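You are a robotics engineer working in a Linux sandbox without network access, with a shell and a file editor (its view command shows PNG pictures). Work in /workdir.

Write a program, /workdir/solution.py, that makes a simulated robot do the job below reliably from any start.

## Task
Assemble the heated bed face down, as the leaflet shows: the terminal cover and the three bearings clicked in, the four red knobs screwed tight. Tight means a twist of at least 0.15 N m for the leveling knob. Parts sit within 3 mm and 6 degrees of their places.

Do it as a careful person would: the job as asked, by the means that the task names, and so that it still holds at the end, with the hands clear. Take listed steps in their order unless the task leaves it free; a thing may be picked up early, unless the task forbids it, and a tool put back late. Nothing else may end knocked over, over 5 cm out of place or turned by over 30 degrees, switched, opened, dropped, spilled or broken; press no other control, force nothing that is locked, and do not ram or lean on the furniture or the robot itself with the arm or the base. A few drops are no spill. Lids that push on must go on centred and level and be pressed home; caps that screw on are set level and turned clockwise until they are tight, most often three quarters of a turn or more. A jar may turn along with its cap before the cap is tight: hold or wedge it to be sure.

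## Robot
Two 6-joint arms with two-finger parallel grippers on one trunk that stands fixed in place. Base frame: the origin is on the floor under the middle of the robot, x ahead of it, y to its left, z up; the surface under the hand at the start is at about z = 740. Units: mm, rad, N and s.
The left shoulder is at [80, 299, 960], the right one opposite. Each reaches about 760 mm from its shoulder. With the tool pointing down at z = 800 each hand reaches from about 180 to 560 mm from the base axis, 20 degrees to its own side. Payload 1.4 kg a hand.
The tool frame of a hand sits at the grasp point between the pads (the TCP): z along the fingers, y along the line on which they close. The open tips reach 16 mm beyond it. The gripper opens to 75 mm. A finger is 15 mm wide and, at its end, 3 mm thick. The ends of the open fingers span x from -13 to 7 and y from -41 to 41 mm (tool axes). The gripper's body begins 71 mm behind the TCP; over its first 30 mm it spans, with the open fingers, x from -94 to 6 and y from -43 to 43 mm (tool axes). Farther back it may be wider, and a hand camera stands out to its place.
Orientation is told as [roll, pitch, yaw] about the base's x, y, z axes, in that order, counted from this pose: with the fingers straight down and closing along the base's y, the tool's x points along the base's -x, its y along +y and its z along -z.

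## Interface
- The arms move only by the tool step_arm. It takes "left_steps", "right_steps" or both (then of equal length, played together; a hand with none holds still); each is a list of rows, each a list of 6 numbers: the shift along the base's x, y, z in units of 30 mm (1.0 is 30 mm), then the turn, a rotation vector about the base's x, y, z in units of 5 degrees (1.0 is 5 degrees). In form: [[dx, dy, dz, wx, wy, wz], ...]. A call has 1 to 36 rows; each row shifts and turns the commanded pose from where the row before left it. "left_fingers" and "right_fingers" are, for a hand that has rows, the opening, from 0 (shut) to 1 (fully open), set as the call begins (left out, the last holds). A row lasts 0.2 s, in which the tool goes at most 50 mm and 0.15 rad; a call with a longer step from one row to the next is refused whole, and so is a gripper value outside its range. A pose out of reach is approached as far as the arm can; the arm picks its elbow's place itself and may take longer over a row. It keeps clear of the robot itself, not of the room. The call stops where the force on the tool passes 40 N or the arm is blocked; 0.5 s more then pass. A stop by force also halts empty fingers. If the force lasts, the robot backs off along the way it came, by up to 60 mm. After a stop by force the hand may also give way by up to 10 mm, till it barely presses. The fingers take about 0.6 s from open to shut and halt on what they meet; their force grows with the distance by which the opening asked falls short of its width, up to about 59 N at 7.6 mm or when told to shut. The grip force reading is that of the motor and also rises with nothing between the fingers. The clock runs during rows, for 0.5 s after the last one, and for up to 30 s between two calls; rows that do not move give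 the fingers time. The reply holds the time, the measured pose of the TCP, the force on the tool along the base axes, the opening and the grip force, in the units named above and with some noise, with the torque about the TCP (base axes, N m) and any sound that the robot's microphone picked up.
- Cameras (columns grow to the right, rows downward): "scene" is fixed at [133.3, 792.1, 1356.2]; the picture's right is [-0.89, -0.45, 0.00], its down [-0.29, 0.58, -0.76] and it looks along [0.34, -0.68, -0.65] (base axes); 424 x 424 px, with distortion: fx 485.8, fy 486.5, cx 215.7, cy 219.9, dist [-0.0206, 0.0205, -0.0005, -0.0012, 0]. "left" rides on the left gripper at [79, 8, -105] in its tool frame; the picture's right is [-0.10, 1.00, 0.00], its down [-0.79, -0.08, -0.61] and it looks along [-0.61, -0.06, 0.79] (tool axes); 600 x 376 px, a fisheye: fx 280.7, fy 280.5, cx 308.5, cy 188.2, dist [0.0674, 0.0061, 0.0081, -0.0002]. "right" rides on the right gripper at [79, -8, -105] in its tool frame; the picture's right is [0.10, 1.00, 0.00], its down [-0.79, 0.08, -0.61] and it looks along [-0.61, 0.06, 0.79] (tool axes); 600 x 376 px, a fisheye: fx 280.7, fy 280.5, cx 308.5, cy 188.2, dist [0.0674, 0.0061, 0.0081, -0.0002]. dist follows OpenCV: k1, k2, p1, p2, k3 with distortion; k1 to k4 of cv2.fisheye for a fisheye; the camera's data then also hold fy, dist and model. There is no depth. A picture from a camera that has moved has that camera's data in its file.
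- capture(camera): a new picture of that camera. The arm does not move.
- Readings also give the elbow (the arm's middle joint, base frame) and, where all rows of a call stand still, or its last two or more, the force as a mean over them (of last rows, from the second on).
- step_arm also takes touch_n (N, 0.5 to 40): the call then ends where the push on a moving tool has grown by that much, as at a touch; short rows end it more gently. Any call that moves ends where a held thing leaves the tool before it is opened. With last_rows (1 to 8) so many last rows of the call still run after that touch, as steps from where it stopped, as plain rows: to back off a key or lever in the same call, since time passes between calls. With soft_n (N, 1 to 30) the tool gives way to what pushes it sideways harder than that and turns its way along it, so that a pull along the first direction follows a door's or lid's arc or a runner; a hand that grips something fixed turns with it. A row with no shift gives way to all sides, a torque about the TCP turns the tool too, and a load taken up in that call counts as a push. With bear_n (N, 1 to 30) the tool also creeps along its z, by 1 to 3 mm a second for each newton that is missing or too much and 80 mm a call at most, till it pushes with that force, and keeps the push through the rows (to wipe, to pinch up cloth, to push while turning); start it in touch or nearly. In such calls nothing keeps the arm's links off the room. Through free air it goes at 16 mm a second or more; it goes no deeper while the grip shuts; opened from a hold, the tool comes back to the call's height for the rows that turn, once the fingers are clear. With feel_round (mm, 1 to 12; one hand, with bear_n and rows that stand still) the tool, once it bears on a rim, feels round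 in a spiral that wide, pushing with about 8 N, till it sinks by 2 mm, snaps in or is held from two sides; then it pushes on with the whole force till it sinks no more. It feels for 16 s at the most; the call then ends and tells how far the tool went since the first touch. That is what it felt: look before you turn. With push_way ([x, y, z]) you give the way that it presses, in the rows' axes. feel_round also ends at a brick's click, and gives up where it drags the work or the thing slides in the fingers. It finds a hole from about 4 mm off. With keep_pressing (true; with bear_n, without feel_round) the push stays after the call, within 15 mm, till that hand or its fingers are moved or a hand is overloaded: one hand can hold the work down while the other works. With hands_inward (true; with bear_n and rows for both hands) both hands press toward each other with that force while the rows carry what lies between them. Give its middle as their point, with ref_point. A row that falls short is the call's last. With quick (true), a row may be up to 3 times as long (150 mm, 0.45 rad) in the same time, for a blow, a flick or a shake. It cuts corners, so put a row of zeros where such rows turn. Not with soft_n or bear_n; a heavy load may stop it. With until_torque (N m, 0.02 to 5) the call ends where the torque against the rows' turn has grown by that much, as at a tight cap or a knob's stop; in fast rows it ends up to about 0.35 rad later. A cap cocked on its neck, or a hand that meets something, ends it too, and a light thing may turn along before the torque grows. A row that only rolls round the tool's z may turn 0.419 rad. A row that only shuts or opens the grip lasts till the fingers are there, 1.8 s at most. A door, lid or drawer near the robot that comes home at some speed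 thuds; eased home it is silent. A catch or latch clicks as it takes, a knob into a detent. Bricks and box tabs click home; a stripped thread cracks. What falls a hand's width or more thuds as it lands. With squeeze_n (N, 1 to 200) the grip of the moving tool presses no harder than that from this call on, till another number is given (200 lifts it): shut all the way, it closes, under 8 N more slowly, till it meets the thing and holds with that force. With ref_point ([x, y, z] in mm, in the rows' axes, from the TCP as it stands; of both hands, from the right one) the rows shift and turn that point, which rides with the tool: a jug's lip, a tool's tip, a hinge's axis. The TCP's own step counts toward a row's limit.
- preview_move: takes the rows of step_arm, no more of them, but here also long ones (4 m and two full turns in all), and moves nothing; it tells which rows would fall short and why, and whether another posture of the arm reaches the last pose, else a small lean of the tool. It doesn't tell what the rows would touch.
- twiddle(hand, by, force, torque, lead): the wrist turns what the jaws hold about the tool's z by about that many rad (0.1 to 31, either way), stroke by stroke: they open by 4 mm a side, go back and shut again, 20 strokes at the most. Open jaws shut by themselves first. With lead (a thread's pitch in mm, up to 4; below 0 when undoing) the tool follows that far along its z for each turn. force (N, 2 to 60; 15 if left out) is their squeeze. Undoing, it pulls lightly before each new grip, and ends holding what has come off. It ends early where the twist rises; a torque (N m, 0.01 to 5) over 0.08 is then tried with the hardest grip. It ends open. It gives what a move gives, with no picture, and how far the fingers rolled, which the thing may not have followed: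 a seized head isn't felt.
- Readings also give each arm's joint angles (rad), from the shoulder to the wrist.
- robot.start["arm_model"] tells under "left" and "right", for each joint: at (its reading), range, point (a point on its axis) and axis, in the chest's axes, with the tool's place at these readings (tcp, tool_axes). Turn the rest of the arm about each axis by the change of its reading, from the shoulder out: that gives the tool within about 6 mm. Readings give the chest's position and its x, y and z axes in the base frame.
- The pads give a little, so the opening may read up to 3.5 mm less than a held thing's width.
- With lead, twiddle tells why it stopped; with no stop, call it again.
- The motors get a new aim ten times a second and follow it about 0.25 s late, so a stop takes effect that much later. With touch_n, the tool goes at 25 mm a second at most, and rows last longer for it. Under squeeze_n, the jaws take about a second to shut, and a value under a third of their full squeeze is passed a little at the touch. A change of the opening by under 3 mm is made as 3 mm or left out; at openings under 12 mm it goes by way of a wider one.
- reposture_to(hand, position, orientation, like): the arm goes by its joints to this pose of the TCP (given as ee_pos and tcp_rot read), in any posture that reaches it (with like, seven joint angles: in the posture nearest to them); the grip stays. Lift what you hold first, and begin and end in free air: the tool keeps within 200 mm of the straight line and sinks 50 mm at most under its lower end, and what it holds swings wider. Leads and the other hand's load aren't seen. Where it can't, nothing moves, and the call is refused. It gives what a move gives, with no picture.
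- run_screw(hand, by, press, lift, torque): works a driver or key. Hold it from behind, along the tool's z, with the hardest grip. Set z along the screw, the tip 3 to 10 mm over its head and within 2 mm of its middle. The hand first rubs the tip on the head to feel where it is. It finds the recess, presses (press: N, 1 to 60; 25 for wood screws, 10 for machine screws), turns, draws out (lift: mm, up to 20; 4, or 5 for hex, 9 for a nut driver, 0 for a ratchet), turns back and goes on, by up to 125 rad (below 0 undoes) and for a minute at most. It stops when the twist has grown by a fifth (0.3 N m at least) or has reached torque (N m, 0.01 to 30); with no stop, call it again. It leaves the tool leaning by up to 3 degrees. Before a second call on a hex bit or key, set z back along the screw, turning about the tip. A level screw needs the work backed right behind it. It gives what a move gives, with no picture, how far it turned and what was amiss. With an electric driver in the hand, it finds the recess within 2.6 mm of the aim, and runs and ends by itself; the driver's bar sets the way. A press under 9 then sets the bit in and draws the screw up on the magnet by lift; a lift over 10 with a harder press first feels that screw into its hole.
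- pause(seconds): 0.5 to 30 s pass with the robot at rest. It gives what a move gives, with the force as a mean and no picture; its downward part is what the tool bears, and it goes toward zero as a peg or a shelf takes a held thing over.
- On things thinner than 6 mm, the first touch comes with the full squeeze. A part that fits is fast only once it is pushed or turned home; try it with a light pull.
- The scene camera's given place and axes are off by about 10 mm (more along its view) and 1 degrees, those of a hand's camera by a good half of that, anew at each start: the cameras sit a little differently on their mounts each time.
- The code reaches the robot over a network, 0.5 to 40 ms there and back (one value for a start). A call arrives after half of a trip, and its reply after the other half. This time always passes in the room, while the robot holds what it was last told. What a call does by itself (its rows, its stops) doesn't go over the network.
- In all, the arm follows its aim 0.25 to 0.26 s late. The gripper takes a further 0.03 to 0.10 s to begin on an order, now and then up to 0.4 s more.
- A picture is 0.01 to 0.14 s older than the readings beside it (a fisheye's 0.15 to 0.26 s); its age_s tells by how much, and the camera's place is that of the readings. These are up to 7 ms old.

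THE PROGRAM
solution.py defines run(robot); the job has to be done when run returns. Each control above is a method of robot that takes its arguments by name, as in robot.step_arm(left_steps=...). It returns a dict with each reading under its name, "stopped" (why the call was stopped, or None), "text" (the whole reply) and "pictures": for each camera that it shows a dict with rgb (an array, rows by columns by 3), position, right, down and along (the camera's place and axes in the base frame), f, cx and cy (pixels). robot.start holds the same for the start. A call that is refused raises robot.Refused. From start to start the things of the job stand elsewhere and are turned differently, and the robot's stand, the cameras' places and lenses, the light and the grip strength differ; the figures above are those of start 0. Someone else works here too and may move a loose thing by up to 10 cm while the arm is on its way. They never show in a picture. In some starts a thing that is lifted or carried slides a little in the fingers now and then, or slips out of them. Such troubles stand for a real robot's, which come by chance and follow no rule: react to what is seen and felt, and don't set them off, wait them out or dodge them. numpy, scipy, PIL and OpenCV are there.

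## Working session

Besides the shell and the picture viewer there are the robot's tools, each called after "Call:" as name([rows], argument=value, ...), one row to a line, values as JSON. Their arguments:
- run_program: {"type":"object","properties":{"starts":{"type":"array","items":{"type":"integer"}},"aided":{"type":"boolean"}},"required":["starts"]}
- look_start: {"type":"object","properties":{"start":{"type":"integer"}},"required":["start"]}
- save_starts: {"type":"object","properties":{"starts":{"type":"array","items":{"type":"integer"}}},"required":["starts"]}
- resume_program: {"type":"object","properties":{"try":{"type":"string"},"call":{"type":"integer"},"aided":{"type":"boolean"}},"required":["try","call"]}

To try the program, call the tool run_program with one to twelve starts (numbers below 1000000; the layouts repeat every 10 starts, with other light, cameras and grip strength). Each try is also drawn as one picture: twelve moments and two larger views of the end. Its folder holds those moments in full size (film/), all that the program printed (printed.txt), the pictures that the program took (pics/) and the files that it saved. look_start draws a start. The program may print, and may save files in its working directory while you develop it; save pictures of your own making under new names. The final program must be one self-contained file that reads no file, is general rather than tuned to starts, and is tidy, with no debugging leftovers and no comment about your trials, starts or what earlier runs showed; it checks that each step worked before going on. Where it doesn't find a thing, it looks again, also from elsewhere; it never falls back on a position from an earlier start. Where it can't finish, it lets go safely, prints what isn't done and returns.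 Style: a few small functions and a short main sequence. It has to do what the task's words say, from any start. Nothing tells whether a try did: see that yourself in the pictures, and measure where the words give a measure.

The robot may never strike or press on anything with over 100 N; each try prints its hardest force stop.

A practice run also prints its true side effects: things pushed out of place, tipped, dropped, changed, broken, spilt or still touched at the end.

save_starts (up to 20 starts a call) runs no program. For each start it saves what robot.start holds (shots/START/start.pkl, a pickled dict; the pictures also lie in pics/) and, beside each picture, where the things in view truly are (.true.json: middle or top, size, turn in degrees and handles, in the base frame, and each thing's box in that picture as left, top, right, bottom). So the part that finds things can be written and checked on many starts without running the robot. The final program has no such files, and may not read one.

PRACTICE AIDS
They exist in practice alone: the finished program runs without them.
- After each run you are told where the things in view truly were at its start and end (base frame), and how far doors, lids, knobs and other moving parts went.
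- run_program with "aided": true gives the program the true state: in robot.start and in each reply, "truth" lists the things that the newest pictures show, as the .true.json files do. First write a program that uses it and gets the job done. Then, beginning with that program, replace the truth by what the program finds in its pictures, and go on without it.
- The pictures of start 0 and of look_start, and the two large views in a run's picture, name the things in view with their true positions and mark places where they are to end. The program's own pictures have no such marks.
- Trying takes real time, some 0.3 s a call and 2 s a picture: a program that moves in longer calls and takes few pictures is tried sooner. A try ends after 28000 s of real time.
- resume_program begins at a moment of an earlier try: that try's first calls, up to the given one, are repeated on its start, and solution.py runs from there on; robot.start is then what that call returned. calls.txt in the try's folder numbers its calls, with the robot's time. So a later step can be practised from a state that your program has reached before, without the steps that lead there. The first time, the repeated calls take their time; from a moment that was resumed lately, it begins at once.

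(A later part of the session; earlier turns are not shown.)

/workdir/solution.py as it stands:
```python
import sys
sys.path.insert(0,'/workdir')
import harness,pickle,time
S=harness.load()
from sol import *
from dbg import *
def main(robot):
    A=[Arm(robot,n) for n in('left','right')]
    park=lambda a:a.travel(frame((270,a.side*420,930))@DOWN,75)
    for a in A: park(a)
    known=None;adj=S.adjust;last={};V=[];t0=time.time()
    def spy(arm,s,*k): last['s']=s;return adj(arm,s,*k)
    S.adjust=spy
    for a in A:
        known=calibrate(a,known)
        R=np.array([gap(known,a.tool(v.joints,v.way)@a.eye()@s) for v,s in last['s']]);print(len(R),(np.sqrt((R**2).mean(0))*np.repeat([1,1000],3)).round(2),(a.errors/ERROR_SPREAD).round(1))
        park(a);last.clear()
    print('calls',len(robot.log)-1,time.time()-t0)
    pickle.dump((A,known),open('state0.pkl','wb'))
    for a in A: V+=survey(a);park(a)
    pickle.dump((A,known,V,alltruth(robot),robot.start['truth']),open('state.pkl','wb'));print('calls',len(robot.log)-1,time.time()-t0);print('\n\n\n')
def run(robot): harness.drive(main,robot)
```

Call:
run_program(starts=[30,31,32,33,34,35,36,37,38,39])

```text
start 30: the program ran to its end; ended at 177 s after 110 calls; force stops 0; side effects: none; picture: runs/050_start30/film.png
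truly, at the start (base frame, mm): heated bed middle [470.0, 100.0, 763.0], turned -90.0 degrees; silicone spacer middle [638.0, 140.0, 749.0], turned -167.0 degrees; silicone spacer middle [310.0, 474.0, 749.0], turned 56.0 degrees; silicone spacer middle [471.0, 228.0, 749.0], turned -121.0 degrees; silicone spacer middle [309.0, 434.0, 749.0], turned 115.0 degrees; bed carriage middle [441.0, -232.0, 752.0], turned -83.0 degrees; terminal cover middle [523.0, 428.0, 747.0], turned 69.0 degrees; linear bearing middle [402.0, 329.0, 747.0], turned -77.0 degrees; linear bearing middle [315.0, 232.0, 747.0], turned -21.0 degrees; linear bearing middle [602.0, 303.0, 747.0], turned -72.0 degrees; leveling knob middle [331.0, 20.0, 746.0], turned 42.0 degrees; leveling knob middle [534.0, -90.0, 746.0], turned 155.0 degrees; leveling knob middle [459.0, -67.0, 746.0], turned 168.0 degrees; leveling knob middle [296.0, -202.0, 746.0], turned -168.0 degrees; bearing rest middle [505.0, 310.0, 748.0], turned -90.0 degrees
truly, at the end (base frame, mm): heated bed middle [470.0, 100.0, 763.0], turned -90.0 degrees; silicone spacer middle [638.0, 140.0, 749.0], turned -167.0 degrees; silicone spacer middle [310.0, 474.0, 749.0], turned 56.0 degrees; silicone spacer middle [471.0, 228.0, 749.0], turned -121.0 degrees; silicone spacer middle [309.0, 434.0, 749.0], turned 115.0 degrees; bed carriage middle [441.0, -232.0, 752.0], turned -83.0 degrees; terminal cover middle [523.0, 428.0, 747.0], turned 69.0 degrees; linear bearing middle [402.0, 329.0, 747.0], turned -77.0 degrees; linear bearing middle [315.0, 232.0, 747.0], turned -21.0 degrees; linear bearing middle [602.0, 303.0, 747.0], turned -72.0 degrees; leveling knob middle [331.0, 20.0, 746.0], turned 42.0 degrees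; leveling knob middle [534.0, -90.0, 746.0], turned 155.0 degrees; leveling knob middle [459.0, -67.0, 746.0], turned 168.0 degrees; leveling knob middle [296.0, -202.0, 746.0], turned -168.0 degrees; bearing rest middle [505.0, 310.0, 748.0], turned -90.0 degrees
    pickle.dump((A,known,V,alltruth(robot),robot.start['truth']),open('state.pkl','wb'));print('calls',len(robot.log)-1,time.time()-t0);print('\n\n\n')
                                           ~~~~~~~~~~~^^^^^^^^^
KeyError: 'truth'

start 31: the program ran to its end; ended at 185 s after 110 calls; force stops 0; side effects: none; picture: runs/050_start31/film.png
truly, at the start (base frame, mm): heated bed middle [540.0, -9.0, 763.0], turned 77.0 degrees; silicone spacer middle [607.0, 400.0, 749.0], turned -14.0 degrees; silicone spacer middle [358.0, -14.0, 749.0], turned 17.0 degrees; silicone spacer middle [600.0, 344.0, 749.0], turned 135.0 degrees; silicone spacer middle [573.0, 306.0, 749.0], turned 19.0 degrees; bed carriage middle [579.0, -224.0, 752.0], turned -90.0 degrees; terminal cover middle [395.0, 58.0, 747.0], turned 84.0 degrees; linear bearing middle [374.0, 162.0, 747.0], turned -106.0 degrees; linear bearing middle [445.0, 144.0, 747.0], turned -135.0 degrees; linear bearing middle [369.0, 236.0, 747.0], turned -62.0 degrees; leveling knob middle [345.0, -361.0, 746.0], turned -176.0 degrees; leveling knob middle [601.0, -388.0, 746.0], turned 51.0 degrees; leveling knob middle [409.0, -329.0, 746.0], turned 164.0 degrees; leveling knob middle [419.0, -441.0, 746.0], turned -25.0 degrees; bearing rest middle [555.0, 210.0, 748.0], turned -90.0 degrees
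truly, at the end (base frame, mm): heated bed middle [540.0, -9.0, 763.0], turned 77.0 degrees; silicone spacer middle [607.0, 400.0, 749.0], turned -14.0 degrees; silicone spacer middle [358.0, -14.0, 749.0], turned 17.0 degrees; silicone spacer middle [600.0, 344.0, 749.0], turned 135.0 degrees; silicone spacer middle [573.0, 306.0, 749.0], turned 19.0 degrees; bed carriage middle [579.0, -224.0, 752.0], turned -90.0 degrees; terminal cover middle [395.0, 58.0, 747.0], turned 84.0 degrees; linear bearing middle [374.0, 162.0, 747.0], turned -106.0 degrees; linear bearing middle [445.0, 144.0, 747.0], turned -135.0 degrees; linear bearing middle [369.0, 236.0, 747.0], turned -62.0 degrees; leveling knob middle [345.0, -361.0, 746.0], turned -176.0 degrees; leveling knob middle [601.0, -388.0, 746.0], turned 51.0 degrees; leveling knob middle [409.0, -329.0, 746.0], turned 164.0 degrees; leveling knob middle [419.0, -441.0, 746.0], turned -25.0 degrees; bearing rest middle [555.0, 210.0, 748.0], turned -90.0 degrees
    pickle.dump((A,known,V,alltruth(robot),robot.start['truth']),open('state.pkl','wb'));print('calls',len(robot.log)-1,time.time()-t0);print('\n\n\n')
                                           ~~~~~~~~~~~^^^^^^^^^
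KeyError: 'truth'

start 32: the program ran to its end; ended at 187 s after 110 calls; force stops 0; side effects: none; picture: runs/050_start32/film.png
truly, at the start (base frame, mm): heated bed middle [491.0, -29.0, 763.0], turned 98.0 degrees; silicone spacer middle [372.0, 509.0, 749.0], turned -85.0 degrees; silicone spacer middle [299.0, 209.0, 749.0], turned -88.0 degrees; silicone spacer middle [359.0, 83.0, 749.0], turned -148.0 degrees; silicone spacer middle [307.0, 264.0, 749.0], turned -77.0 degrees; bed carriage middle [529.0, -297.0, 752.0], turned 86.0 degrees; terminal cover middle [707.0, 310.0, 747.0], turned -122.0 degrees; linear bearing middle [442.0, 404.0, 747.0], turned -148.0 degrees; linear bearing middle [396.0, 146.0, 747.0], turned 75.0 degrees; linear bearing middle [563.0, 153.0, 747.0], turned -155.0 degrees; leveling knob middle [352.0, -35.0, 746.0], turned 91.0 degrees; leveling knob middle [421.0, -466.0, 746.0], turned -44.0 degrees; leveling knob middle [332.0, -407.0, 746.0], turned -25.0 degrees; leveling knob middle [371.0, -304.0, 746.0], turned -35.0 degrees; bearing rest middle [505.0, 260.0, 748.0], turned -90.0 degrees
truly, at the end (base frame, mm): heated bed middle [491.0, -29.0, 763.0], turned 98.0 degrees; silicone spacer middle [372.0, 509.0, 749.0], turned -85.0 degrees; silicone spacer middle [299.0, 209.0, 749.0], turned -88.0 degrees; silicone spacer middle [359.0, 83.0, 749.0], turned -148.0 degrees; silicone spacer middle [307.0, 264.0, 749.0], turned -77.0 degrees; bed carriage middle [529.0, -297.0, 752.0], turned 86.0 degrees; terminal cover middle [707.0, 310.0, 747.0], turned -122.0 degrees; linear bearing middle [442.0, 404.0, 747.0], turned -148.0 degrees; linear bearing middle [396.0, 146.0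, 747.0], turned 75.0 degrees; linear bearing middle [563.0, 153.0, 747.0], turned -155.0 degrees; leveling knob middle [352.0, -35.0, 746.0], turned 91.0 degrees; leveling knob middle [421.0, -466.0, 746.0], turned -44.0 degrees; leveling knob middle [332.0, -407.0, 746.0], turned -25.0 degrees; leveling knob middle [371.0, -304.0, 746.0], turned -35.0 degrees; bearing rest middle [505.0, 260.0, 748.0], turned -90.0 degrees
    pickle.dump((A,known,V,alltruth(robot),robot.start['truth']),open('state.pkl','wb'));print('calls',len(robot.log)-1,time.time()-t0);print('\n\n\n')
                                           ~~~~~~~~~~~^^^^^^^^^
KeyError: 'truth'

start 33: the program ran to its end; ended at 182 s after 110 calls; force stops 0; side effects: none; picture: runs/050_start33/film.png
truly, at the start (base frame, mm): heated bed middle [572.0, -37.0, 763.0], turned -82.0 degrees; silicone spacer middle [421.0, 130.0, 749.0], turned -67.0 degrees; silicone spacer middle [467.0, 146.0, 749.0], turned -139.0 degrees; silicone spacer middle [414.0, 12.0, 749.0], turned 19.0 degrees; silicone spacer middle [432.0, -44.0, 749.0], turned -24.0 degrees; bed carriage middle [579.0, -269.0, 752.0], turned 77.0 degrees; terminal cover middle [421.0, -97.0, 747.0], turned -122.0 degrees; linear bearing middle [722.0, 110.0, 747.0], turned -3.0 degrees; linear bearing middle [536.0, 235.0, 747.0], turned 32.0 degrees; linear bearing middle [699.0, -14.0, 747.0], turned 98.0 degrees; leveling knob middle [574.0, -452.0, 746.0], turned -16.0 degrees; leveling knob middle [473.0, -416.0, 746.0], turned 126.0 degrees; leveling knob middle [493.0, -496.0, 746.0], turned -53.0 degrees; leveling knob middle [424.0, -329.0, 746.0], turned 91.0 degrees; bearing rest middle [605.0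, 160.0, 748.0], turned -90.0 degrees
truly, at the end (base frame, mm): heated bed middle [572.0, -37.0, 763.0], turned -82.0 degrees; silicone spacer middle [421.0, 130.0, 749.0], turned -67.0 degrees; silicone spacer middle [467.0, 146.0, 749.0], turned -139.0 degrees; silicone spacer middle [414.0, 12.0, 749.0], turned 19.0 degrees; silicone spacer middle [432.0, -44.0, 749.0], turned -24.0 degrees; bed carriage middle [579.0, -269.0, 752.0], turned 77.0 degrees; terminal cover middle [421.0, -97.0, 747.0], turned -122.0 degrees; linear bearing middle [722.0, 110.0, 747.0], turned -3.0 degrees; linear bearing middle [536.0, 235.0, 747.0], turned 32.0 degrees; linear bearing middle [699.0, -14.0, 747.0], turned 98.0 degrees; leveling knob middle [574.0, -452.0, 746.0], turned -16.0 degrees; leveling knob middle [473.0, -416.0, 746.0], turned 126.0 degrees; leveling knob middle [493.0, -496.0, 746.0], turned -53.0 degrees; leveling knob middle [424.0, -329.0, 746.0], turned 91.0 degrees
    pickle.dump((A,known,V,alltruth(robot),robot.start['truth']),open('state.pkl','wb'));print('calls',len(robot.log)-1,time.time()-t0);print('\n\n\n')
                                           ~~~~~~~~~~~^^^^^^^^^
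KeyError: 'truth'

start 34: the program ran to its end; ended at 185 s after 110 calls; force stops 0; side effects: none; picture: runs/050_start34/film.png
truly, at the start (base frame, mm): heated bed middle [545.0, -29.0, 763.0], turned -90.0 degrees; silicone spacer middle [411.0, 218.0, 749.0], turned 41.0 degrees; silicone spacer middle [463.0, 98.0, 749.0], turned 13.0 degrees; silicone spacer middle [493.0, 144.0, 749.0], turned -36.0 degrees; silicone spacer middle [425.0, 179.0, 749.0], turned 24.0 degrees; bed carriage middle [546.0, -289.0, 752.0], turned -111.0 degrees; terminal cover middle [372.0, 282.0, 747.0], turned -175.0 degrees; linear bearing middle [436.0, 325.0, 747.0], turned 43.0 degrees; linear bearing middle [652.0, 112.0, 747.0], turned -121.0 degrees; linear bearing middle [675.0, -65.0, 747.0], turned -78.0 degrees; leveling knob middle [379.0, -347.0, 746.0], turned -132.0 degrees; leveling knob middle [381.0, -275.0, 746.0], turned -170.0 degrees; leveling knob middle [392.0, -66.0, 746.0], turned 36.0 degrees; leveling knob middle [390.0, -141.0, 746.0], turned 136.0 degrees; bearing rest middle [555.0, 210.0, 748.0], turned -90.0 degrees
truly, at the end (base frame, mm): heated bed middle [545.0, -29.0, 763.0], turned -90.0 degrees; silicone spacer middle [411.0, 218.0, 749.0], turned 41.0 degrees; silicone spacer middle [463.0, 98.0, 749.0], turned 13.0 degrees; silicone spacer middle [493.0, 144.0, 749.0], turned -36.0 degrees; silicone spacer middle [425.0, 179.0, 749.0], turned 24.0 degrees; bed carriage middle [546.0, -289.0, 752.0], turned -111.0 degrees; terminal cover middle [372.0, 282.0, 747.0], turned -175.0 degrees; linear bearing middle [436.0, 325.0, 747.0], turned 43.0 degrees; linear bearing middle [652.0, 112.0,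 747.0], turned -121.0 degrees; leveling knob middle [379.0, -347.0, 746.0], turned -132.0 degrees; leveling knob middle [381.0, -275.0, 746.0], turned -170.0 degrees; leveling knob middle [392.0, -66.0, 746.0], turned 36.0 degrees; leveling knob middle [390.0, -141.0, 746.0], turned 136.0 degrees; bearing rest middle [555.0, 210.0, 748.0], turned -90.0 degrees
    pickle.dump((A,known,V,alltruth(robot),robot.start['truth']),open('state.pkl','wb'));print('calls',len(robot.log)-1,time.time()-t0);print('\n\n\n')
                                           ~~~~~~~~~~~^^^^^^^^^
KeyError: 'truth'

start 35: the program ran to its end; ended at 181 s after 110 calls; force stops 0; side effects: none; picture: runs/050_start35/film.png
truly, at the start (base frame, mm): heated bed middle [487.0, 27.0, 763.0], turned -87.0 degrees; silicone spacer middle [634.0, 118.0, 749.0], turned -51.0 degrees; silicone spacer middle [568.0, 281.0, 749.0], turned 52.0 degrees; silicone spacer middle [481.0, 307.0, 749.0], turned -106.0 degrees; silicone spacer middle [648.0, 284.0, 749.0], turned 2.0 degrees; bed carriage middle [556.0, -353.0, 752.0], turned 92.0 degrees; terminal cover middle [427.0, 198.0, 747.0], turned -153.0 degrees; linear bearing middle [412.0, 311.0, 747.0], turned 4.0 degrees; linear bearing middle [675.0, -41.0, 747.0], turned -145.0 degrees; linear bearing middle [521.0, 352.0, 747.0], turned -25.0 degrees; leveling knob middle [359.0, -392.0, 746.0], turned 80.0 degrees; leveling knob middle [424.0, -507.0, 746.0], turned 31.0 degrees; leveling knob middle [547.0, -120.0, 746.0], turned -63.0 degrees; leveling knob middle [366.0, -302.0, 746.0], turned -163.0 degrees; bearing rest middle [555.0, 210.0, 748.0], turned -90.0 degrees
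truly, at the end (base frame, mm): heated bed middle [487.0, 27.0, 763.0], turned -87.0 degrees; silicone spacer middle [634.0, 118.0, 749.0], turned -51.0 degrees; silicone spacer middle [568.0, 281.0, 749.0], turned 52.0 degrees; silicone spacer middle [481.0, 307.0, 749.0], turned -106.0 degrees; silicone spacer middle [648.0, 284.0, 749.0], turned 2.0 degrees; bed carriage middle [556.0, -353.0, 752.0], turned 92.0 degrees; terminal cover middle [427.0, 198.0, 747.0], turned -153.0 degrees; linear bearing middle [412.0, 311.0, 747.0], turned 4.0 degrees; linear bearing middle [675.0, -41.0, 747.0], turned -145.0 degrees; linear bearing middle [521.0, 352.0, 747.0], turned -25.0 degrees; leveling knob middle [359.0, -392.0, 746.0], turned 80.0 degrees; leveling knob middle [424.0, -507.0, 746.0], turned 31.0 degrees; leveling knob middle [547.0, -120.0, 746.0], turned -63.0 degrees; leveling knob middle [366.0, -302.0, 746.0], turned -163.0 degrees; bearing rest middle [555.0, 210.0, 748.0], turned -90.0 degrees
    pickle.dump((A,known,V,alltruth(robot),robot.start['truth']),open('state.pkl','wb'));print('calls',len(robot.log)-1,time.time()-t0);print('\n\n\n')
                                           ~~~~~~~~~~~^^^^^^^^^
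KeyError: 'truth'

start 36: the program ran to its end; ended at 183 s after 110 calls; force stops 0; side effects: none; picture: runs/050_start36/film.png
truly, at the start (base frame, mm): heated bed middle [470.0, 50.0, 763.0], turned -90.0 degrees; silicone spacer middle [641.0, 74.0, 749.0], turned -131.0 degrees; silicone spacer middle [665.0, 220.0, 749.0], turned -114.0 degrees; silicone spacer middle [309.0, 322.0, 749.0], turned 127.0 degrees; silicone spacer middle [436.0, 326.0, 749.0], turned 76.0 degrees; bed carriage middle [538.0, -144.0, 752.0], turned 2.0 degrees; terminal cover middle [312.0, 162.0, 747.0], turned -20.0 degrees; linear bearing middle [628.0, 156.0, 747.0], turned -142.0 degrees; linear bearing middle [379.0, 214.0, 747.0], turned 7.0 degrees; linear bearing middle [513.0, 404.0, 747.0], turned -2.0 degrees; leveling knob middle [312.0, 7.0, 746.0], turned -138.0 degrees; leveling knob middle [319.0, -106.0, 746.0], turned -41.0 degrees; leveling knob middle [401.0, -214.0, 746.0], turned 31.0 degrees; leveling knob middle [544.0, -339.0, 746.0], turned 66.0 degrees; bearing rest middle [505.0, 260.0, 748.0], turned -90.0 degrees
truly, at the end (base frame, mm): heated bed middle [470.0, 50.0, 763.0], turned -90.0 degrees; silicone spacer middle [641.0, 74.0, 749.0], turned -131.0 degrees; silicone spacer middle [665.0, 220.0, 749.0], turned -114.0 degrees; silicone spacer middle [309.0, 322.0, 749.0], turned 127.0 degrees; silicone spacer middle [436.0, 326.0, 749.0], turned 76.0 degrees; bed carriage middle [538.0, -144.0, 752.0], turned 2.0 degrees; terminal cover middle [312.0, 162.0, 747.0], turned -20.0 degrees; linear bearing middle [628.0, 156.0, 747.0], turned -142.0 degrees; linear bearing middle [379.0, 214.0, 747.0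], turned 7.0 degrees; linear bearing middle [513.0, 404.0, 747.0], turned -2.0 degrees; leveling knob middle [312.0, 7.0, 746.0], turned -138.0 degrees; leveling knob middle [319.0, -106.0, 746.0], turned -41.0 degrees; leveling knob middle [401.0, -214.0, 746.0], turned 31.0 degrees; leveling knob middle [544.0, -339.0, 746.0], turned 66.0 degrees; bearing rest middle [505.0, 260.0, 748.0], turned -90.0 degrees
    pickle.dump((A,known,V,alltruth(robot),robot.start['truth']),open('state.pkl','wb'));print('calls',len(robot.log)-1,time.time()-t0);print('\n\n\n')
                                           ~~~~~~~~~~~^^^^^^^^^
KeyError: 'truth'

start 37: the program ran to its end; ended at 184 s after 110 calls; force stops 0; side effects: none; picture: runs/050_start37/film.png
truly, at the start (base frame, mm): heated bed middle [443.0, -16.0, 763.0], turned 178.0 degrees; silicone spacer middle [437.0, 234.0, 749.0], turned -150.0 degrees; silicone spacer middle [500.0, 264.0, 749.0], turned 34.0 degrees; silicone spacer middle [388.0, 221.0, 749.0], turned -48.0 degrees; silicone spacer middle [366.0, 275.0, 749.0], turned 81.0 degrees; bed carriage middle [458.0, -311.0, 752.0], turned 93.0 degrees; terminal cover middle [376.0, 132.0, 747.0], turned 19.0 degrees; linear bearing middle [585.0, 59.0, 747.0], turned 95.0 degrees; linear bearing middle [629.0, 125.0, 747.0], turned -100.0 degrees; linear bearing middle [637.0, 214.0, 747.0], turned -89.0 degrees; leveling knob middle [579.0, -35.0, 746.0], turned -91.0 degrees; leveling knob middle [292.0, -70.0, 746.0], turned -11.0 degrees; leveling knob middle [326.0, -226.0, 746.0], turned 143.0 degrees; leveling knob middle [368.0, -481.0, 746.0], turned -21.0 degrees; bearing rest middle [505.0, 160.0, 748.0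], turned -90.0 degrees
truly, at the end (base frame, mm): heated bed middle [443.0, -16.0, 763.0], turned 178.0 degrees; silicone spacer middle [437.0, 234.0, 749.0], turned -150.0 degrees; silicone spacer middle [500.0, 264.0, 749.0], turned 34.0 degrees; silicone spacer middle [388.0, 221.0, 749.0], turned -48.0 degrees; silicone spacer middle [366.0, 275.0, 749.0], turned 81.0 degrees; bed carriage middle [458.0, -311.0, 752.0], turned 93.0 degrees; terminal cover middle [376.0, 132.0, 747.0], turned 19.0 degrees; linear bearing middle [585.0, 59.0, 747.0], turned 95.0 degrees; linear bearing middle [629.0, 125.0, 747.0], turned -100.0 degrees; linear bearing middle [637.0, 214.0, 747.0], turned -89.0 degrees; leveling knob middle [579.0, -35.0, 746.0], turned -91.0 degrees; leveling knob middle [292.0, -70.0, 746.0], turned -11.0 degrees; leveling knob middle [326.0, -226.0, 746.0], turned 143.0 degrees; leveling knob middle [368.0, -481.0, 746.0], turned -21.0 degrees; bearing rest middle [505.0, 160.0, 748.0], turned -90.0 degrees
    pickle.dump((A,known,V,alltruth(robot),robot.start['truth']),open('state.pkl','wb'));print('calls',len(robot.log)-1,time.time()-t0);print('\n\n\n')
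                                           ~~~~~~~~~~~^^^^^^^^^
KeyError: 'truth'

start 38: the program ran to its end; ended at 181 s after 110 calls; force stops 0; side effects: none; picture: runs/050_start38/film.png
truly, at the start (base frame, mm): heated bed middle [568.0, -71.0, 763.0], turned 18.0 degrees; silicone spacer middle [414.0, -269.0, 749.0], turned -28.0 degrees; silicone spacer middle [399.0, 18.0, 749.0], turned -81.0 degrees; silicone spacer middle [666.0, 153.0, 749.0], turned -147.0 degrees; silicone spacer middle [556.0, 262.0, 749.0], turned -85.0 degrees; bed carriage middle [574.0, -303.0, 752.0], turned 96.0 degrees; terminal cover middle [423.0, 248.0, 747.0], turned 98.0 degrees; linear bearing middle [416.0, 125.0, 747.0], turned -31.0 degrees; linear bearing middle [527.0, 311.0, 747.0], turned 128.0 degrees; linear bearing middle [668.0, 92.0, 747.0], turned -110.0 degrees; leveling knob middle [402.0, -211.0, 746.0], turned 20.0 degrees; leveling knob middle [390.0, -323.0, 746.0], turned 11.0 degrees; leveling knob middle [432.0, -537.0, 746.0], turned 6.0 degrees; leveling knob middle [372.0, -392.0, 746.0], turned 129.0 degrees
truly, at the end (base frame, mm): heated bed middle [568.0, -71.0, 763.0], turned 18.0 degrees; silicone spacer middle [414.0, -269.0, 749.0], turned -28.0 degrees; silicone spacer middle [399.0, 18.0, 749.0], turned -81.0 degrees; silicone spacer middle [666.0, 153.0, 749.0], turned -147.0 degrees; silicone spacer middle [556.0, 262.0, 749.0], turned -85.0 degrees; bed carriage middle [574.0, -303.0, 752.0], turned 96.0 degrees; terminal cover middle [423.0, 248.0, 747.0], turned 98.0 degrees; linear bearing middle [416.0, 125.0, 747.0], turned -31.0 degrees; linear bearing middle [527.0, 311.0, 747.0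], turned 128.0 degrees; linear bearing middle [668.0, 92.0, 747.0], turned -110.0 degrees; leveling knob middle [402.0, -211.0, 746.0], turned 20.0 degrees; leveling knob middle [390.0, -323.0, 746.0], turned 11.0 degrees; leveling knob middle [432.0, -537.0, 746.0], turned 6.0 degrees; leveling knob middle [372.0, -392.0, 746.0], turned 129.0 degrees; bearing rest middle [555.0, 160.0, 748.0], turned -90.0 degrees
    pickle.dump((A,known,V,alltruth(robot),robot.start['truth']),open('state.pkl','wb'));print('calls',len(robot.log)-1,time.time()-t0);print('\n\n\n')
                                           ~~~~~~~~~~~^^^^^^^^^
KeyError: 'truth'

start 39: the program ran to its end; ended at 190 s after 110 calls; force stops 0; side effects: none; picture: runs/050_start39/film.png
truly, at the start (base frame, mm): heated bed middle [489.0, -45.0, 763.0], turned 101.0 degrees; silicone spacer middle [541.0, 341.0, 749.0], turned -160.0 degrees; silicone spacer middle [298.0, -14.0, 749.0], turned -160.0 degrees; silicone spacer middle [405.0, 257.0, 749.0], turned 162.0 degrees; silicone spacer middle [448.0, 284.0, 749.0], turned 44.0 degrees; bed carriage middle [508.0, -361.0, 752.0], turned 7.0 degrees; terminal cover middle [453.0, 240.0, 747.0], turned 81.0 degrees; linear bearing middle [330.0, 158.0, 747.0], turned -127.0 degrees; linear bearing middle [591.0, 153.0, 747.0], turned -68.0 degrees; linear bearing middle [409.0, 110.0, 747.0], turned -60.0 degrees; leveling knob middle [320.0, 44.0, 746.0], turned -151.0 degrees; leveling knob middle [388.0, -219.0, 746.0], turned -5.0 degrees; leveling knob middle [304.0, -124.0, 746.0], turned 59.0 degrees; leveling knob middle [452.0, -541.0, 746.0], turned 22.0 degrees; bearing rest middle [505.0, 160.0, 748.0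], turned -90.0 degrees
truly, at the end (base frame, mm): heated bed middle [489.0, -45.0, 763.0], turned 101.0 degrees; silicone spacer middle [541.0, 341.0, 749.0], turned -160.0 degrees; silicone spacer middle [298.0, -14.0, 749.0], turned -160.0 degrees; silicone spacer middle [405.0, 257.0, 749.0], turned 162.0 degrees; silicone spacer middle [448.0, 284.0, 749.0], turned 44.0 degrees; bed carriage middle [508.0, -361.0, 752.0], turned 7.0 degrees; terminal cover middle [453.0, 240.0, 747.0], turned 81.0 degrees; linear bearing middle [330.0, 158.0, 747.0], turned -127.0 degrees; linear bearing middle [591.0, 153.0, 747.0], turned -68.0 degrees; linear bearing middle [409.0, 110.0, 747.0], turned -60.0 degrees; leveling knob middle [320.0, 44.0, 746.0], turned -151.0 degrees; leveling knob middle [388.0, -219.0, 746.0], turned -5.0 degrees; leveling knob middle [304.0, -124.0, 746.0], turned 59.0 degrees; leveling knob middle [452.0, -541.0, 746.0], turned 22.0 degrees; bearing rest middle [505.0, 160.0, 748.0], turned -90.0 degrees
    pickle.dump((A,known,V,alltruth(robot),robot.start['truth']),open('state.pkl','wb'));print('calls',len(robot.log)-1,time.time()-t0);print('\n\n\n')
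                                           ~~~~~~~~~~~^^^^^^^^^
KeyError: 'truth'
```

```bash
cd /workdir; for s in 30 31 32 33 34 35 36 37 38 39; do head -2 runs/050_start$s/o.txt | cut -c1-40 | tr '\n' ' '; echo; done
```

```text
14 [0.35 0.67 0.21 1.64 1.03 1.45] [ 0.1 14 [0.46 0.46 0.37 1.31 1.28 1.53] [ 0.  
14 [0.4  0.71 0.18 0.99 0.96 1.44] [-0.  14 [0.91 0.86 0.99 2.38 2.17 1.74] [ 0.1 
14 [0.55 0.69 0.36 1.98 1.76 1.35] [-0.  14 [0.44 0.72 0.27 1.16 0.98 1.33] [-0.1 
14 [0.37 0.52 0.43 2.   1.69 2.02] [-0.  14 [0.64 0.76 1.04 1.12 2.19 1.59] [-0.7 
14 [0.41 0.58 0.3  1.71 1.84 1.89] [-0.  14 [0.48 0.67 0.32 1.24 1.39 1.98] [ 0.7 
14 [0.46 0.67 0.28 1.49 1.36 1.01] [ 0.  14 [0.58 0.58 0.27 1.28 1.4  1.8 ] [ 0.6 
14 [0.68 0.83 0.36 1.52 1.5  1.43] [-0.1 14 [0.61 0.5  0.24 1.48 1.16 1.74] [-0.7 
14 [0.5  0.98 0.27 1.87 1.7  1.47] [ 0.  14 [0.49 0.68 0.29 1.38 1.33 1.56] [-0.1 
14 [0.6  0.75 0.38 1.81 1.24 1.35] [-0.  14 [0.43 0.7  0.26 1.35 1.34 1.68] [-0.2 
14 [0.45 0.65 0.34 1.39 1.96 1.36] [-0.1 14 [0.48 0.62 0.34 0.99 1.07 2.05] [ 0.6 
```

```bash
cd /workdir; for r in 034 037 038 039 040 041; do echo "=== $r"; sed -n '7,$p' runs/${r}_start0/solution.py | cut -c1-260 | head -32; done 2>/dev/null | head -130
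```

```text
=== 034
from rig import *
def main(robot):
    A,V,TR=restore(robot,'032_start0');a=A['left'];X=world(a,TR);bed=a.bed
    pose=X@level(523,428,69*DEG)
    yaw=heading(pose)-np.pi/2;WID['cover']=32
    held=dpick(a,'cover',pose,yaw,24*DEG,10)
    seat=frame((0,75,BED_TOP),(0,0,np.pi))
    bed,held,ok=set_on(a,'cover',held,bed,seat,10,.35)
    goal=bed@seat;T=goal@inv(held);pt=held[:3,3]
    snap(robot,'left','in');tprint(robot,'cover','heated')
    for f in (3,6,10,15,20,25,30):
        if a.reply.get('heard'): break
        press(a,T,f,pt);where(a,held,goal,'F%d'%f)
    snap(robot,'left','pushed');tprint(robot,'cover','heated')
    a.play([a.solve(T)]*2);hold(a,4,opening=45);a.line(lifted(T,60));snap(robot,'left','done');tprint(robot,'cover','heated')
    for (x,y),k in zip([(471,228),(310,474),(309,434),(638,140)],(0,1,2,3)):
        pose=X@level(x,y);s=apply(bed,(*SCREWS[k],BED_TOP))
        r=max(rad(a,pose[:3,3]),rad(a,s));tilt=np.clip((r-440)/4.3,10,45)*DEG
        print('--- spacer',k,r,tilt/DEG)
        held=dpick(a,'spacer',pose,az(a,pose[:3,3]),tilt,8,X=X)
        seat=frame((*SCREWS[k],BED_TOP),(0,0,az(a,s)-az(a,pose[:3,3])+heading(pose)-heading(bed)))
        bed,held,ok=set_on(a,'spacer',held,bed,seat,42,.5,5,fix=.6)
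        goal=bed@seat;T=goal@inv(held)
        a.line(lifted(T,4),4);where(a,held,goal,1)
        hold(a,4,opening=30);a.line(lifted(T,70));snap(robot,'left','done');tprint(robot,'heated')
    a.travel(frame((250,a.side*420,950))@DOWN)
    pickle.dump((A,V,TR,bed),open('state.pkl','wb'));print('\n\n\n')
def run(robot): harness.drive(main,robot)
=== 037
from rig import *
def main(robot):
    A,V,TR,bed=restore(robot,'036_start0');X=world(A['left'],TR);bed=flat(bed)
    MOUNTED.extend([('cover',frame((0,75,4))),('carriage',frame((0,0,22)))]+[('spacer',frame((*s,4))) for s in SCREWS])
    GH['bearing']=8.5
    for (x,y,yaw),k in zip([(402,329,-77),(315,232,-21),(602,303,-72)],(2,0,1)):
        pose=X@level(x,y,yaw*DEG);s=frame((*HOLDERS[k],26.5))
        a,y,tilt,goal=plan(A.values(),'bearing',pose,[bed@s,bed@s@spin(2,np.pi)],(0,np.pi))
        held=dpick(a,'bearing',pose,heading(pose)+y,tilt,10,X=X);seat=inv(bed)@goal
        bed,ok=set_on(a,'bearing',held,bed,seat,12,.5,deep=30)
        goal=bed@seat;T=goal@inv(held);pt=apply(held,(0,0,7.5))
        for f in (3,6,10,15,20,25,30,35):
            if a.reply.get('heard') or a.reply['stopped']: break
            press(a,T,f,pt);where(a,held,goal,'F%d'%f)
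        snap(robot,a.name,'pushed');tprint(robot,'linear','heated','carriage')
        a.play([a.solve(T)]*2);hold(a,4,opening=24);a.line(lifted(T,60));snap(robot,a.name,'done');tprint(robot,'linear','carriage')
    park(a)
    pickle.dump((A,V,TR,bed),open('state.pkl','wb'));print('\n\n\n')
def run(robot): harness.drive(main,robot)
=== 038
from rig import *
def main(robot):
    A,V,TR,bed=restore(robot,'036_start0');X=world(A['left'],TR);bed=flat(bed)
    MOUNTED.extend([('cover',frame((0,75,4))),('carriage',frame((0,0,22)))]+[('spacer',frame((*s,4))) for s in SCREWS])
    a=A['left'];W=[]
    for p,yaw,tilt,h in [((0,0),0,-15,110),((0,0),0,20,85),((0,20),0,-25,100),((0,0),-90,-15,110),((0,0),-90,20,85),((0,-20),0,35,80),((0,36),-90,-25,95),((0,0),-45,0,100)]:
        spot=apply(bed,(*p,30));T=spin(2,yaw*DEG)@spin(1,-tilt*DEG)@DOWN
        sight=apply(T@a.eye(),(0,-np.sin(.3),np.cos(.3)))-(T@a.eye())[:3,3];c=(T@a.eye())[:3,3]
        d=(TABLE+h+c[2]-spot[2])/-sight[2];T=frame(spot-sight*d-c)@T
        if strain(a,T)==np.inf: print('skip',p,yaw,tilt);continue
        a.travel(T,opening=75);b,v=look(a,None,np.eye(4),bed);W.append((v,b))
    pickle.dump(W,open('views.pkl','wb'));print('\n\n\n')
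def run(robot): harness.drive(main,robot)
=== 039
from rig import *
def main(robot):
    A,V,TR,bed=restore(robot,'036_start0');X=world(A['left'],TR);bed=flat(bed)
    MOUNTED.extend([('cover',frame((0,75,4))),('carriage',frame((0,0,22)))]+[('spacer',frame((*s,4))) for s in SCREWS])
    a=A['left'];GH['knob']=9
    pose=X@level(331,20,42*DEG);y=az(a,(396,175))
    held=dpick(a,'knob',pose,y,0,10,X=X)
    seat=frame((-75.33,-75.33,24.5));seat=seat@spin(2,heading(inv(bed)@a.tool()@held))
    bed,ok=set_on(a,'knob',held,bed,seat,21.5,.4,deep=25)
    snap(robot,a.name,'on');tprint(robot,'knob','heated')
    print([t for t in robot.truth if 'knob' in t['name']][:1])
    pickle.dump((A,V,TR,bed,held,seat),open('state.pkl','wb'));print('calls',len(robot.log)-1)
    r=a.take(robot.twiddle(hand=a.name,by=6.3,lead=0.7));print(r['text']);where(a,held,bed@seat,'tw')
    snap(robot,a.name,'tw');tprint(robot,'knob','heated')
    print('\n\n\n')
def run(robot): harness.drive(main,robot)
=== 040
from rig import *
def main(robot):
    A,V,TR,bed,held,seat=restore(robot,'039_start0')
    a=A['left'];goal=bed@seat;ax=(a.tool()@held)[:3,3];T0=a.tool(way=0);print(a.joints)
    for k in range(5):
        turn(a,ax,-20*DEG,sink=4,T0=frame(ax)@spin(2,-20*k*DEG)@frame(-ax)@T0);where(a,held,goal,'t%d'%k)
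        snap(robot,a.name,'t');print(tk(robot),'|',tk(robot,'heated'),a.reply['left_torque'])
    a.line(lifted(a.tool(),6),3);where(a,held,goal,'up');snap(robot,a.name,'t');print(tk(robot),'|',tk(robot,'heated'))
    print('\n\n\n')
def run(robot): harness.drive(main,robot)
=== 041
from rig import *
def main(robot):
    A,V,TR,bed,held,seat=restore(robot,'039_start0')
    a=A['left'];goal=bed@seat;ax=(a.tool()@held)[:3,3];T0=a.tool(way=0)
    def rep(t): where(a,held,goal,t);snap(robot,a.name,'t');print('    ',tk(robot),'|',tk(robot,'heated'),a.reply['left_torque'])
    turn(a,ax,40*DEG,sink=4,T0=T0);rep('in');T=frame(ax)@spin(2,40*DEG)@frame(-ax)@T0
    for d in (8,12,16,20,25,30):
        a.line(lifted(T,-d),3);rep('down%d'%d)
        if a.tool()[2,3]>T[2,3]-d+7: break
    pickle.dump((A,V,TR,bed,held,seat),open('state.pkl','wb'));print('calls',len(robot.log)-1)
    T=frame((0,0,a.tool()[2,3]-T[2,3]))@T
    for k in range(4):
        turn(a,ax,-35*DEG,sink=7,T0=frame(ax)@spin(2,-35*k*DEG)@frame(-ax)@T);rep('t%d'%k)
    a.line(lifted(a.tool(),6),3);rep('up')
    print('\n\n\n')
def run(robot): harness.drive(main,robot)
```

```bash
cd /workdir; for r in 038 039 ; do echo "=== $r"; cut -c1-170 runs/${r}_start0/o.txt | grep -v '^$' | head -42; done 2>/dev/null; echo; cut -c1-170 runs/034_start0/o.txt | head -36
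```

```text
=== 038
skip (0, 0) 0 -15
   look bed [-0.   1.3  0.4  0.  -0.   0.2] 0.99 hand [0. 0. 0.] 0
skip (0, 20) 0 -25
skip (0, 0) -90 -15
   look bed [ 0.6  0.   0.2 -0.  -0.   0.1] 0.98 hand [0. 0. 0.] 0
   look bed [-0.7  0.3  0.1  0.  -0.   0.2] 0.97 hand [0. 0. 0.] 0
skip (0, 36) -90 -25
   look bed [ 0.1  2.2 -0.4  0.   0.   0.2] 0.92 hand [0. 0. 0.] 0
=== 039
knob hover [-0.1  1.3 -0.1  0.   0.  14.8] 0.99
shut tcp [341.6  27.4 758.9] cmd [341.7  27.4 758.7] F [-2.86, 2.31, 0.02] T [-0.06, -0.02, 0.04] w 34.7 55.5 dq [ 1  0  1 -1 -1  0] None 
held [ 0.1 -0.1 -0.2  0.   0.   0.7] 0.99
free z [ 0.1 -0.1 -0.2 -0.  -0.  -0.1] 0.99
pad in part [ 0.  -0.1 10. ]
   look bed [-1.6 -0.6 -0.   0.  -0.  -0.2] 0.98 hand [-0.1  0.1  0.1] 0.92
   look bed [ 0.6  0.7  0.  -0.   0.   0.3] 0.98 hand [-0.1  0.1  0.1] 0.92
  settle 0.29 miss [-0.06 -0.1 ] h 2.2 turn [ 0.  -0.1  0. ]
 DAB off 0.0: 1.7 [-0.6  0.2 -1.7  0.2  0.5  0. ] F [-4.7, 1.3, 3.0] w 34.7 dq [ 0 39  1 -1  0  4]  
   look bed [-0.4  0.3 -0.  -0.  -0.  -0. ] 0.95 hand [-0.1  0.   0.1] 0.91
   T heated bed [471.0, 100.0, 763.0] -90.0 0 [740.0, 786.0]
   T heated bed [471.0, 100.0, 763.0] -90.0 0 [740.0, 786.0]
   T leveling knob [395.0, 175.0, 792.0] 43.0 0 [785.0, 799.0]
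   T leveling knob [534.0, -90.0, 746.0] 155.0 0 [740.0, 753.0]
   T leveling knob [459.0, -67.0, 746.0] 168.0 0 [740.0, 753.0]
   T leveling knob [296.0, -202.0, 746.0] -168.0 0 [740.0, 753.0]
[{'name': 'leveling knob', 'centre': [395.0, 175.0, 792.0], 'size': [36.0, 36.0, 13.0], 'yaw': 43.0, 'tilt': 0, 'foot_top_z': [785.0, 799.0]}]
calls 23
t: 556.9
left_ee_pos: [401.5, 180.8, 801.0]
left_tcp_rot: [0.0, -0.047, -1.955]
left_wrist_force: [-1.1, 0.1, 2.3]
left_mean force: [-0.68, 0.67, 0.9]
left_torque: [0.02, 0.06, -0.02]
left_width: 0.0
left_finger_force: 0.0
left_joint angles: [0.436, 0.534, 0.0, 1.885, 0.719, 1.524, -1.518]
left_elbow: [200.0, 235.0, 1186.9]
right_ee_pos: [256.9, -415.7, 943.0]
right_tcp_rot: [-0.019, 0.051, -0.098]
right_wrist_force: [-0.4, -0.1, 0.4]
right_mean force: [-0.94, 0.15, 0.44]
right_torque: [0.02, 0.03, 0.01]
right_width: 46.4
right_finger_force: 0.1
right_joint angles: [-0.44, 0.04, 0.0, 1.944, 1.201, 1.606, -0.342]
right_elbow: [87.1, -313.0, 1224.1]
chest position: [0.0, 0.0, 959.9]
chest axes: [[1.0, 0.0, 0.0], [0.0, 1.0, 0.0], [0.0, 0.0, 1.0]]
fingers rolled: 1.745
strokes: 2
stopped: the grip shut on nothing

cover hover [ 0.9  0.1  0.2 -0.   0.   0.3] 1.0
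shut tcp [524.5 439.3 757.7] cmd [524.  438.5 757.6] F [-0.03, 0.1, 0.06] T [-0.01, -0.02, 0.0] w 31.1 53.1 dq [ 0  0  0  3  0 -1] None 
held [-0.4  0.9  0.3 -0.  -0.   0.3] 1.0
free z [-0.4  0.2  0.3  0.   0.  -0.1] 1.0
pad in part [-0.1 -1.1  9.4]
   look bed [ 1.5  2.4  0.2 -0.  -0.1  0.4] 0.91 hand [ 0. -0.  0.] 0.74
   look bed [-1.2 -1.7  0.4 -0.  -0.1 -0.2] 0.87 hand [-0.1  0.   0. ] 0.66
  settle 0.75 miss [1.9  1.83] h 0.7 turn [-0.4  0.2  0.7]
   look bed [ 0.4  0.   0.5 -0.  -0.2  0.1] 0.87 hand [-0.1 -0.   0. ] 0.8
  settle 0.85 miss [ 0.23 -0.26] h 0.8 turn [-1.1  0.8 -0.1]
 DAB 9.7 [-0.7  0.3 -9.7 -0.9  1.2 -0.1] F [-5.2, 2.3, 3.3] w 31.1 dq [ 0 43 -1 14 -1  1]  
   T heated bed [470.0, 100.0, 763.0] -90.0 0 [740.0, 786.0]
   T terminal cover [545.0, 100.0, 753.0] 90.0 1 [745.0, 760.0]
F3 [-0.6 -0.2  0.8 -0.8  1.  -0.2] F [6.8, -2.4, 3.4] w 31.1 dq [-7 12 31 -9 22  2]  
F6 [-0.8 -0.1  0.2 -0.7  0.7 -0.2] F [5.1, -2.3, 6.2] w 31.1 dq [-5 35 30 19 15  0]  
F10 [-1.3  0.2 -0.5 -0.5  0.7 -0.2] F [4.6, -3.2, 10.2] w 31.1 dq [-4 60 41 42 11  1]  
F15 [-2.   0.8 -1.8 -0.4  0.8 -0.2] F [4.3, -3.0, 13.7] w 31.1 dq [-4 91 54 71  8  0]  
F20 [-3.7  1.9 -3.7 -0.1  0.9 -0.1] F [1.7, -2.7, 18.1] w 31.1 dq [ -3 123  63 101   2   0]  heard: snap
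   T heated bed [470.0, 100.0, 763.0] -90.0 0 [740.0, 786.0]
   T terminal cover [545.0, 100.0, 751.0] 90.0 1 [744.0, 758.0]
   T heated bed [470.0, 100.0, 763.0] -90.0 0 [740.0, 786.0]
   T terminal cover [545.0, 100.0, 751.0] 90.0 0 [744.0, 758.0]
--- spacer 0 563.0445104624669 28.615002433131828
spacer hover [-0.1  0.7  0.   0.  -0.   0. ] 1.0
shut tcp [473.5 238.1 758.9] cmd [473.3 238.5 758.8] F [-1.94, -0.47, -0.06] T [0.03, 0.0, 0.01] w 14.0 45.6 dq [0 0 0 0 0 0] None 
held [-0.3  0.2  0.2 -0.  -0.   0. ] 0.96
free z [-0.9  0.2  0.6 -0.  -0.   0. ] 1.0
pad in part [ 0.1 -0.1 11.1]
   look bed [ 0.4 -0.2  0.  -0.1 -0.1  0. ] 0.83 hand [-0.   0.1 -0.1] 1.0
   look bed [ 0.1  0.   0.  -0.1 -0.1 -0.1] 0.85 hand [-0.1  0.1 -0.1] 1.0
  settle 0.68 miss [-0.21  0.28] h 3.8 turn [-0.7  0.2 -0.1]
 DAB 12.5 [ -1.4   1.3 -12.6  -0.2   1.   -0. ] F [0.3, 1.0, 2.9] w 14.0 dq [ 0 36 -9 21 -2 -2]  
1 [-0.7  1.2  5.  -0.3  0.4  0. ] F [-2.3, 1.6, 0.4] w 14.0 dq [-2  2  0 -5  6  0]  
   T heated bed [470.0, 100.0, 763.0] -90.0 0 [740.0, 786.0]
--- spacer 1 507.6538073360129 15.733443566514628
spacer hover [-0.1 -0.1  0.   0.   0.  -0. ] 1.0
```

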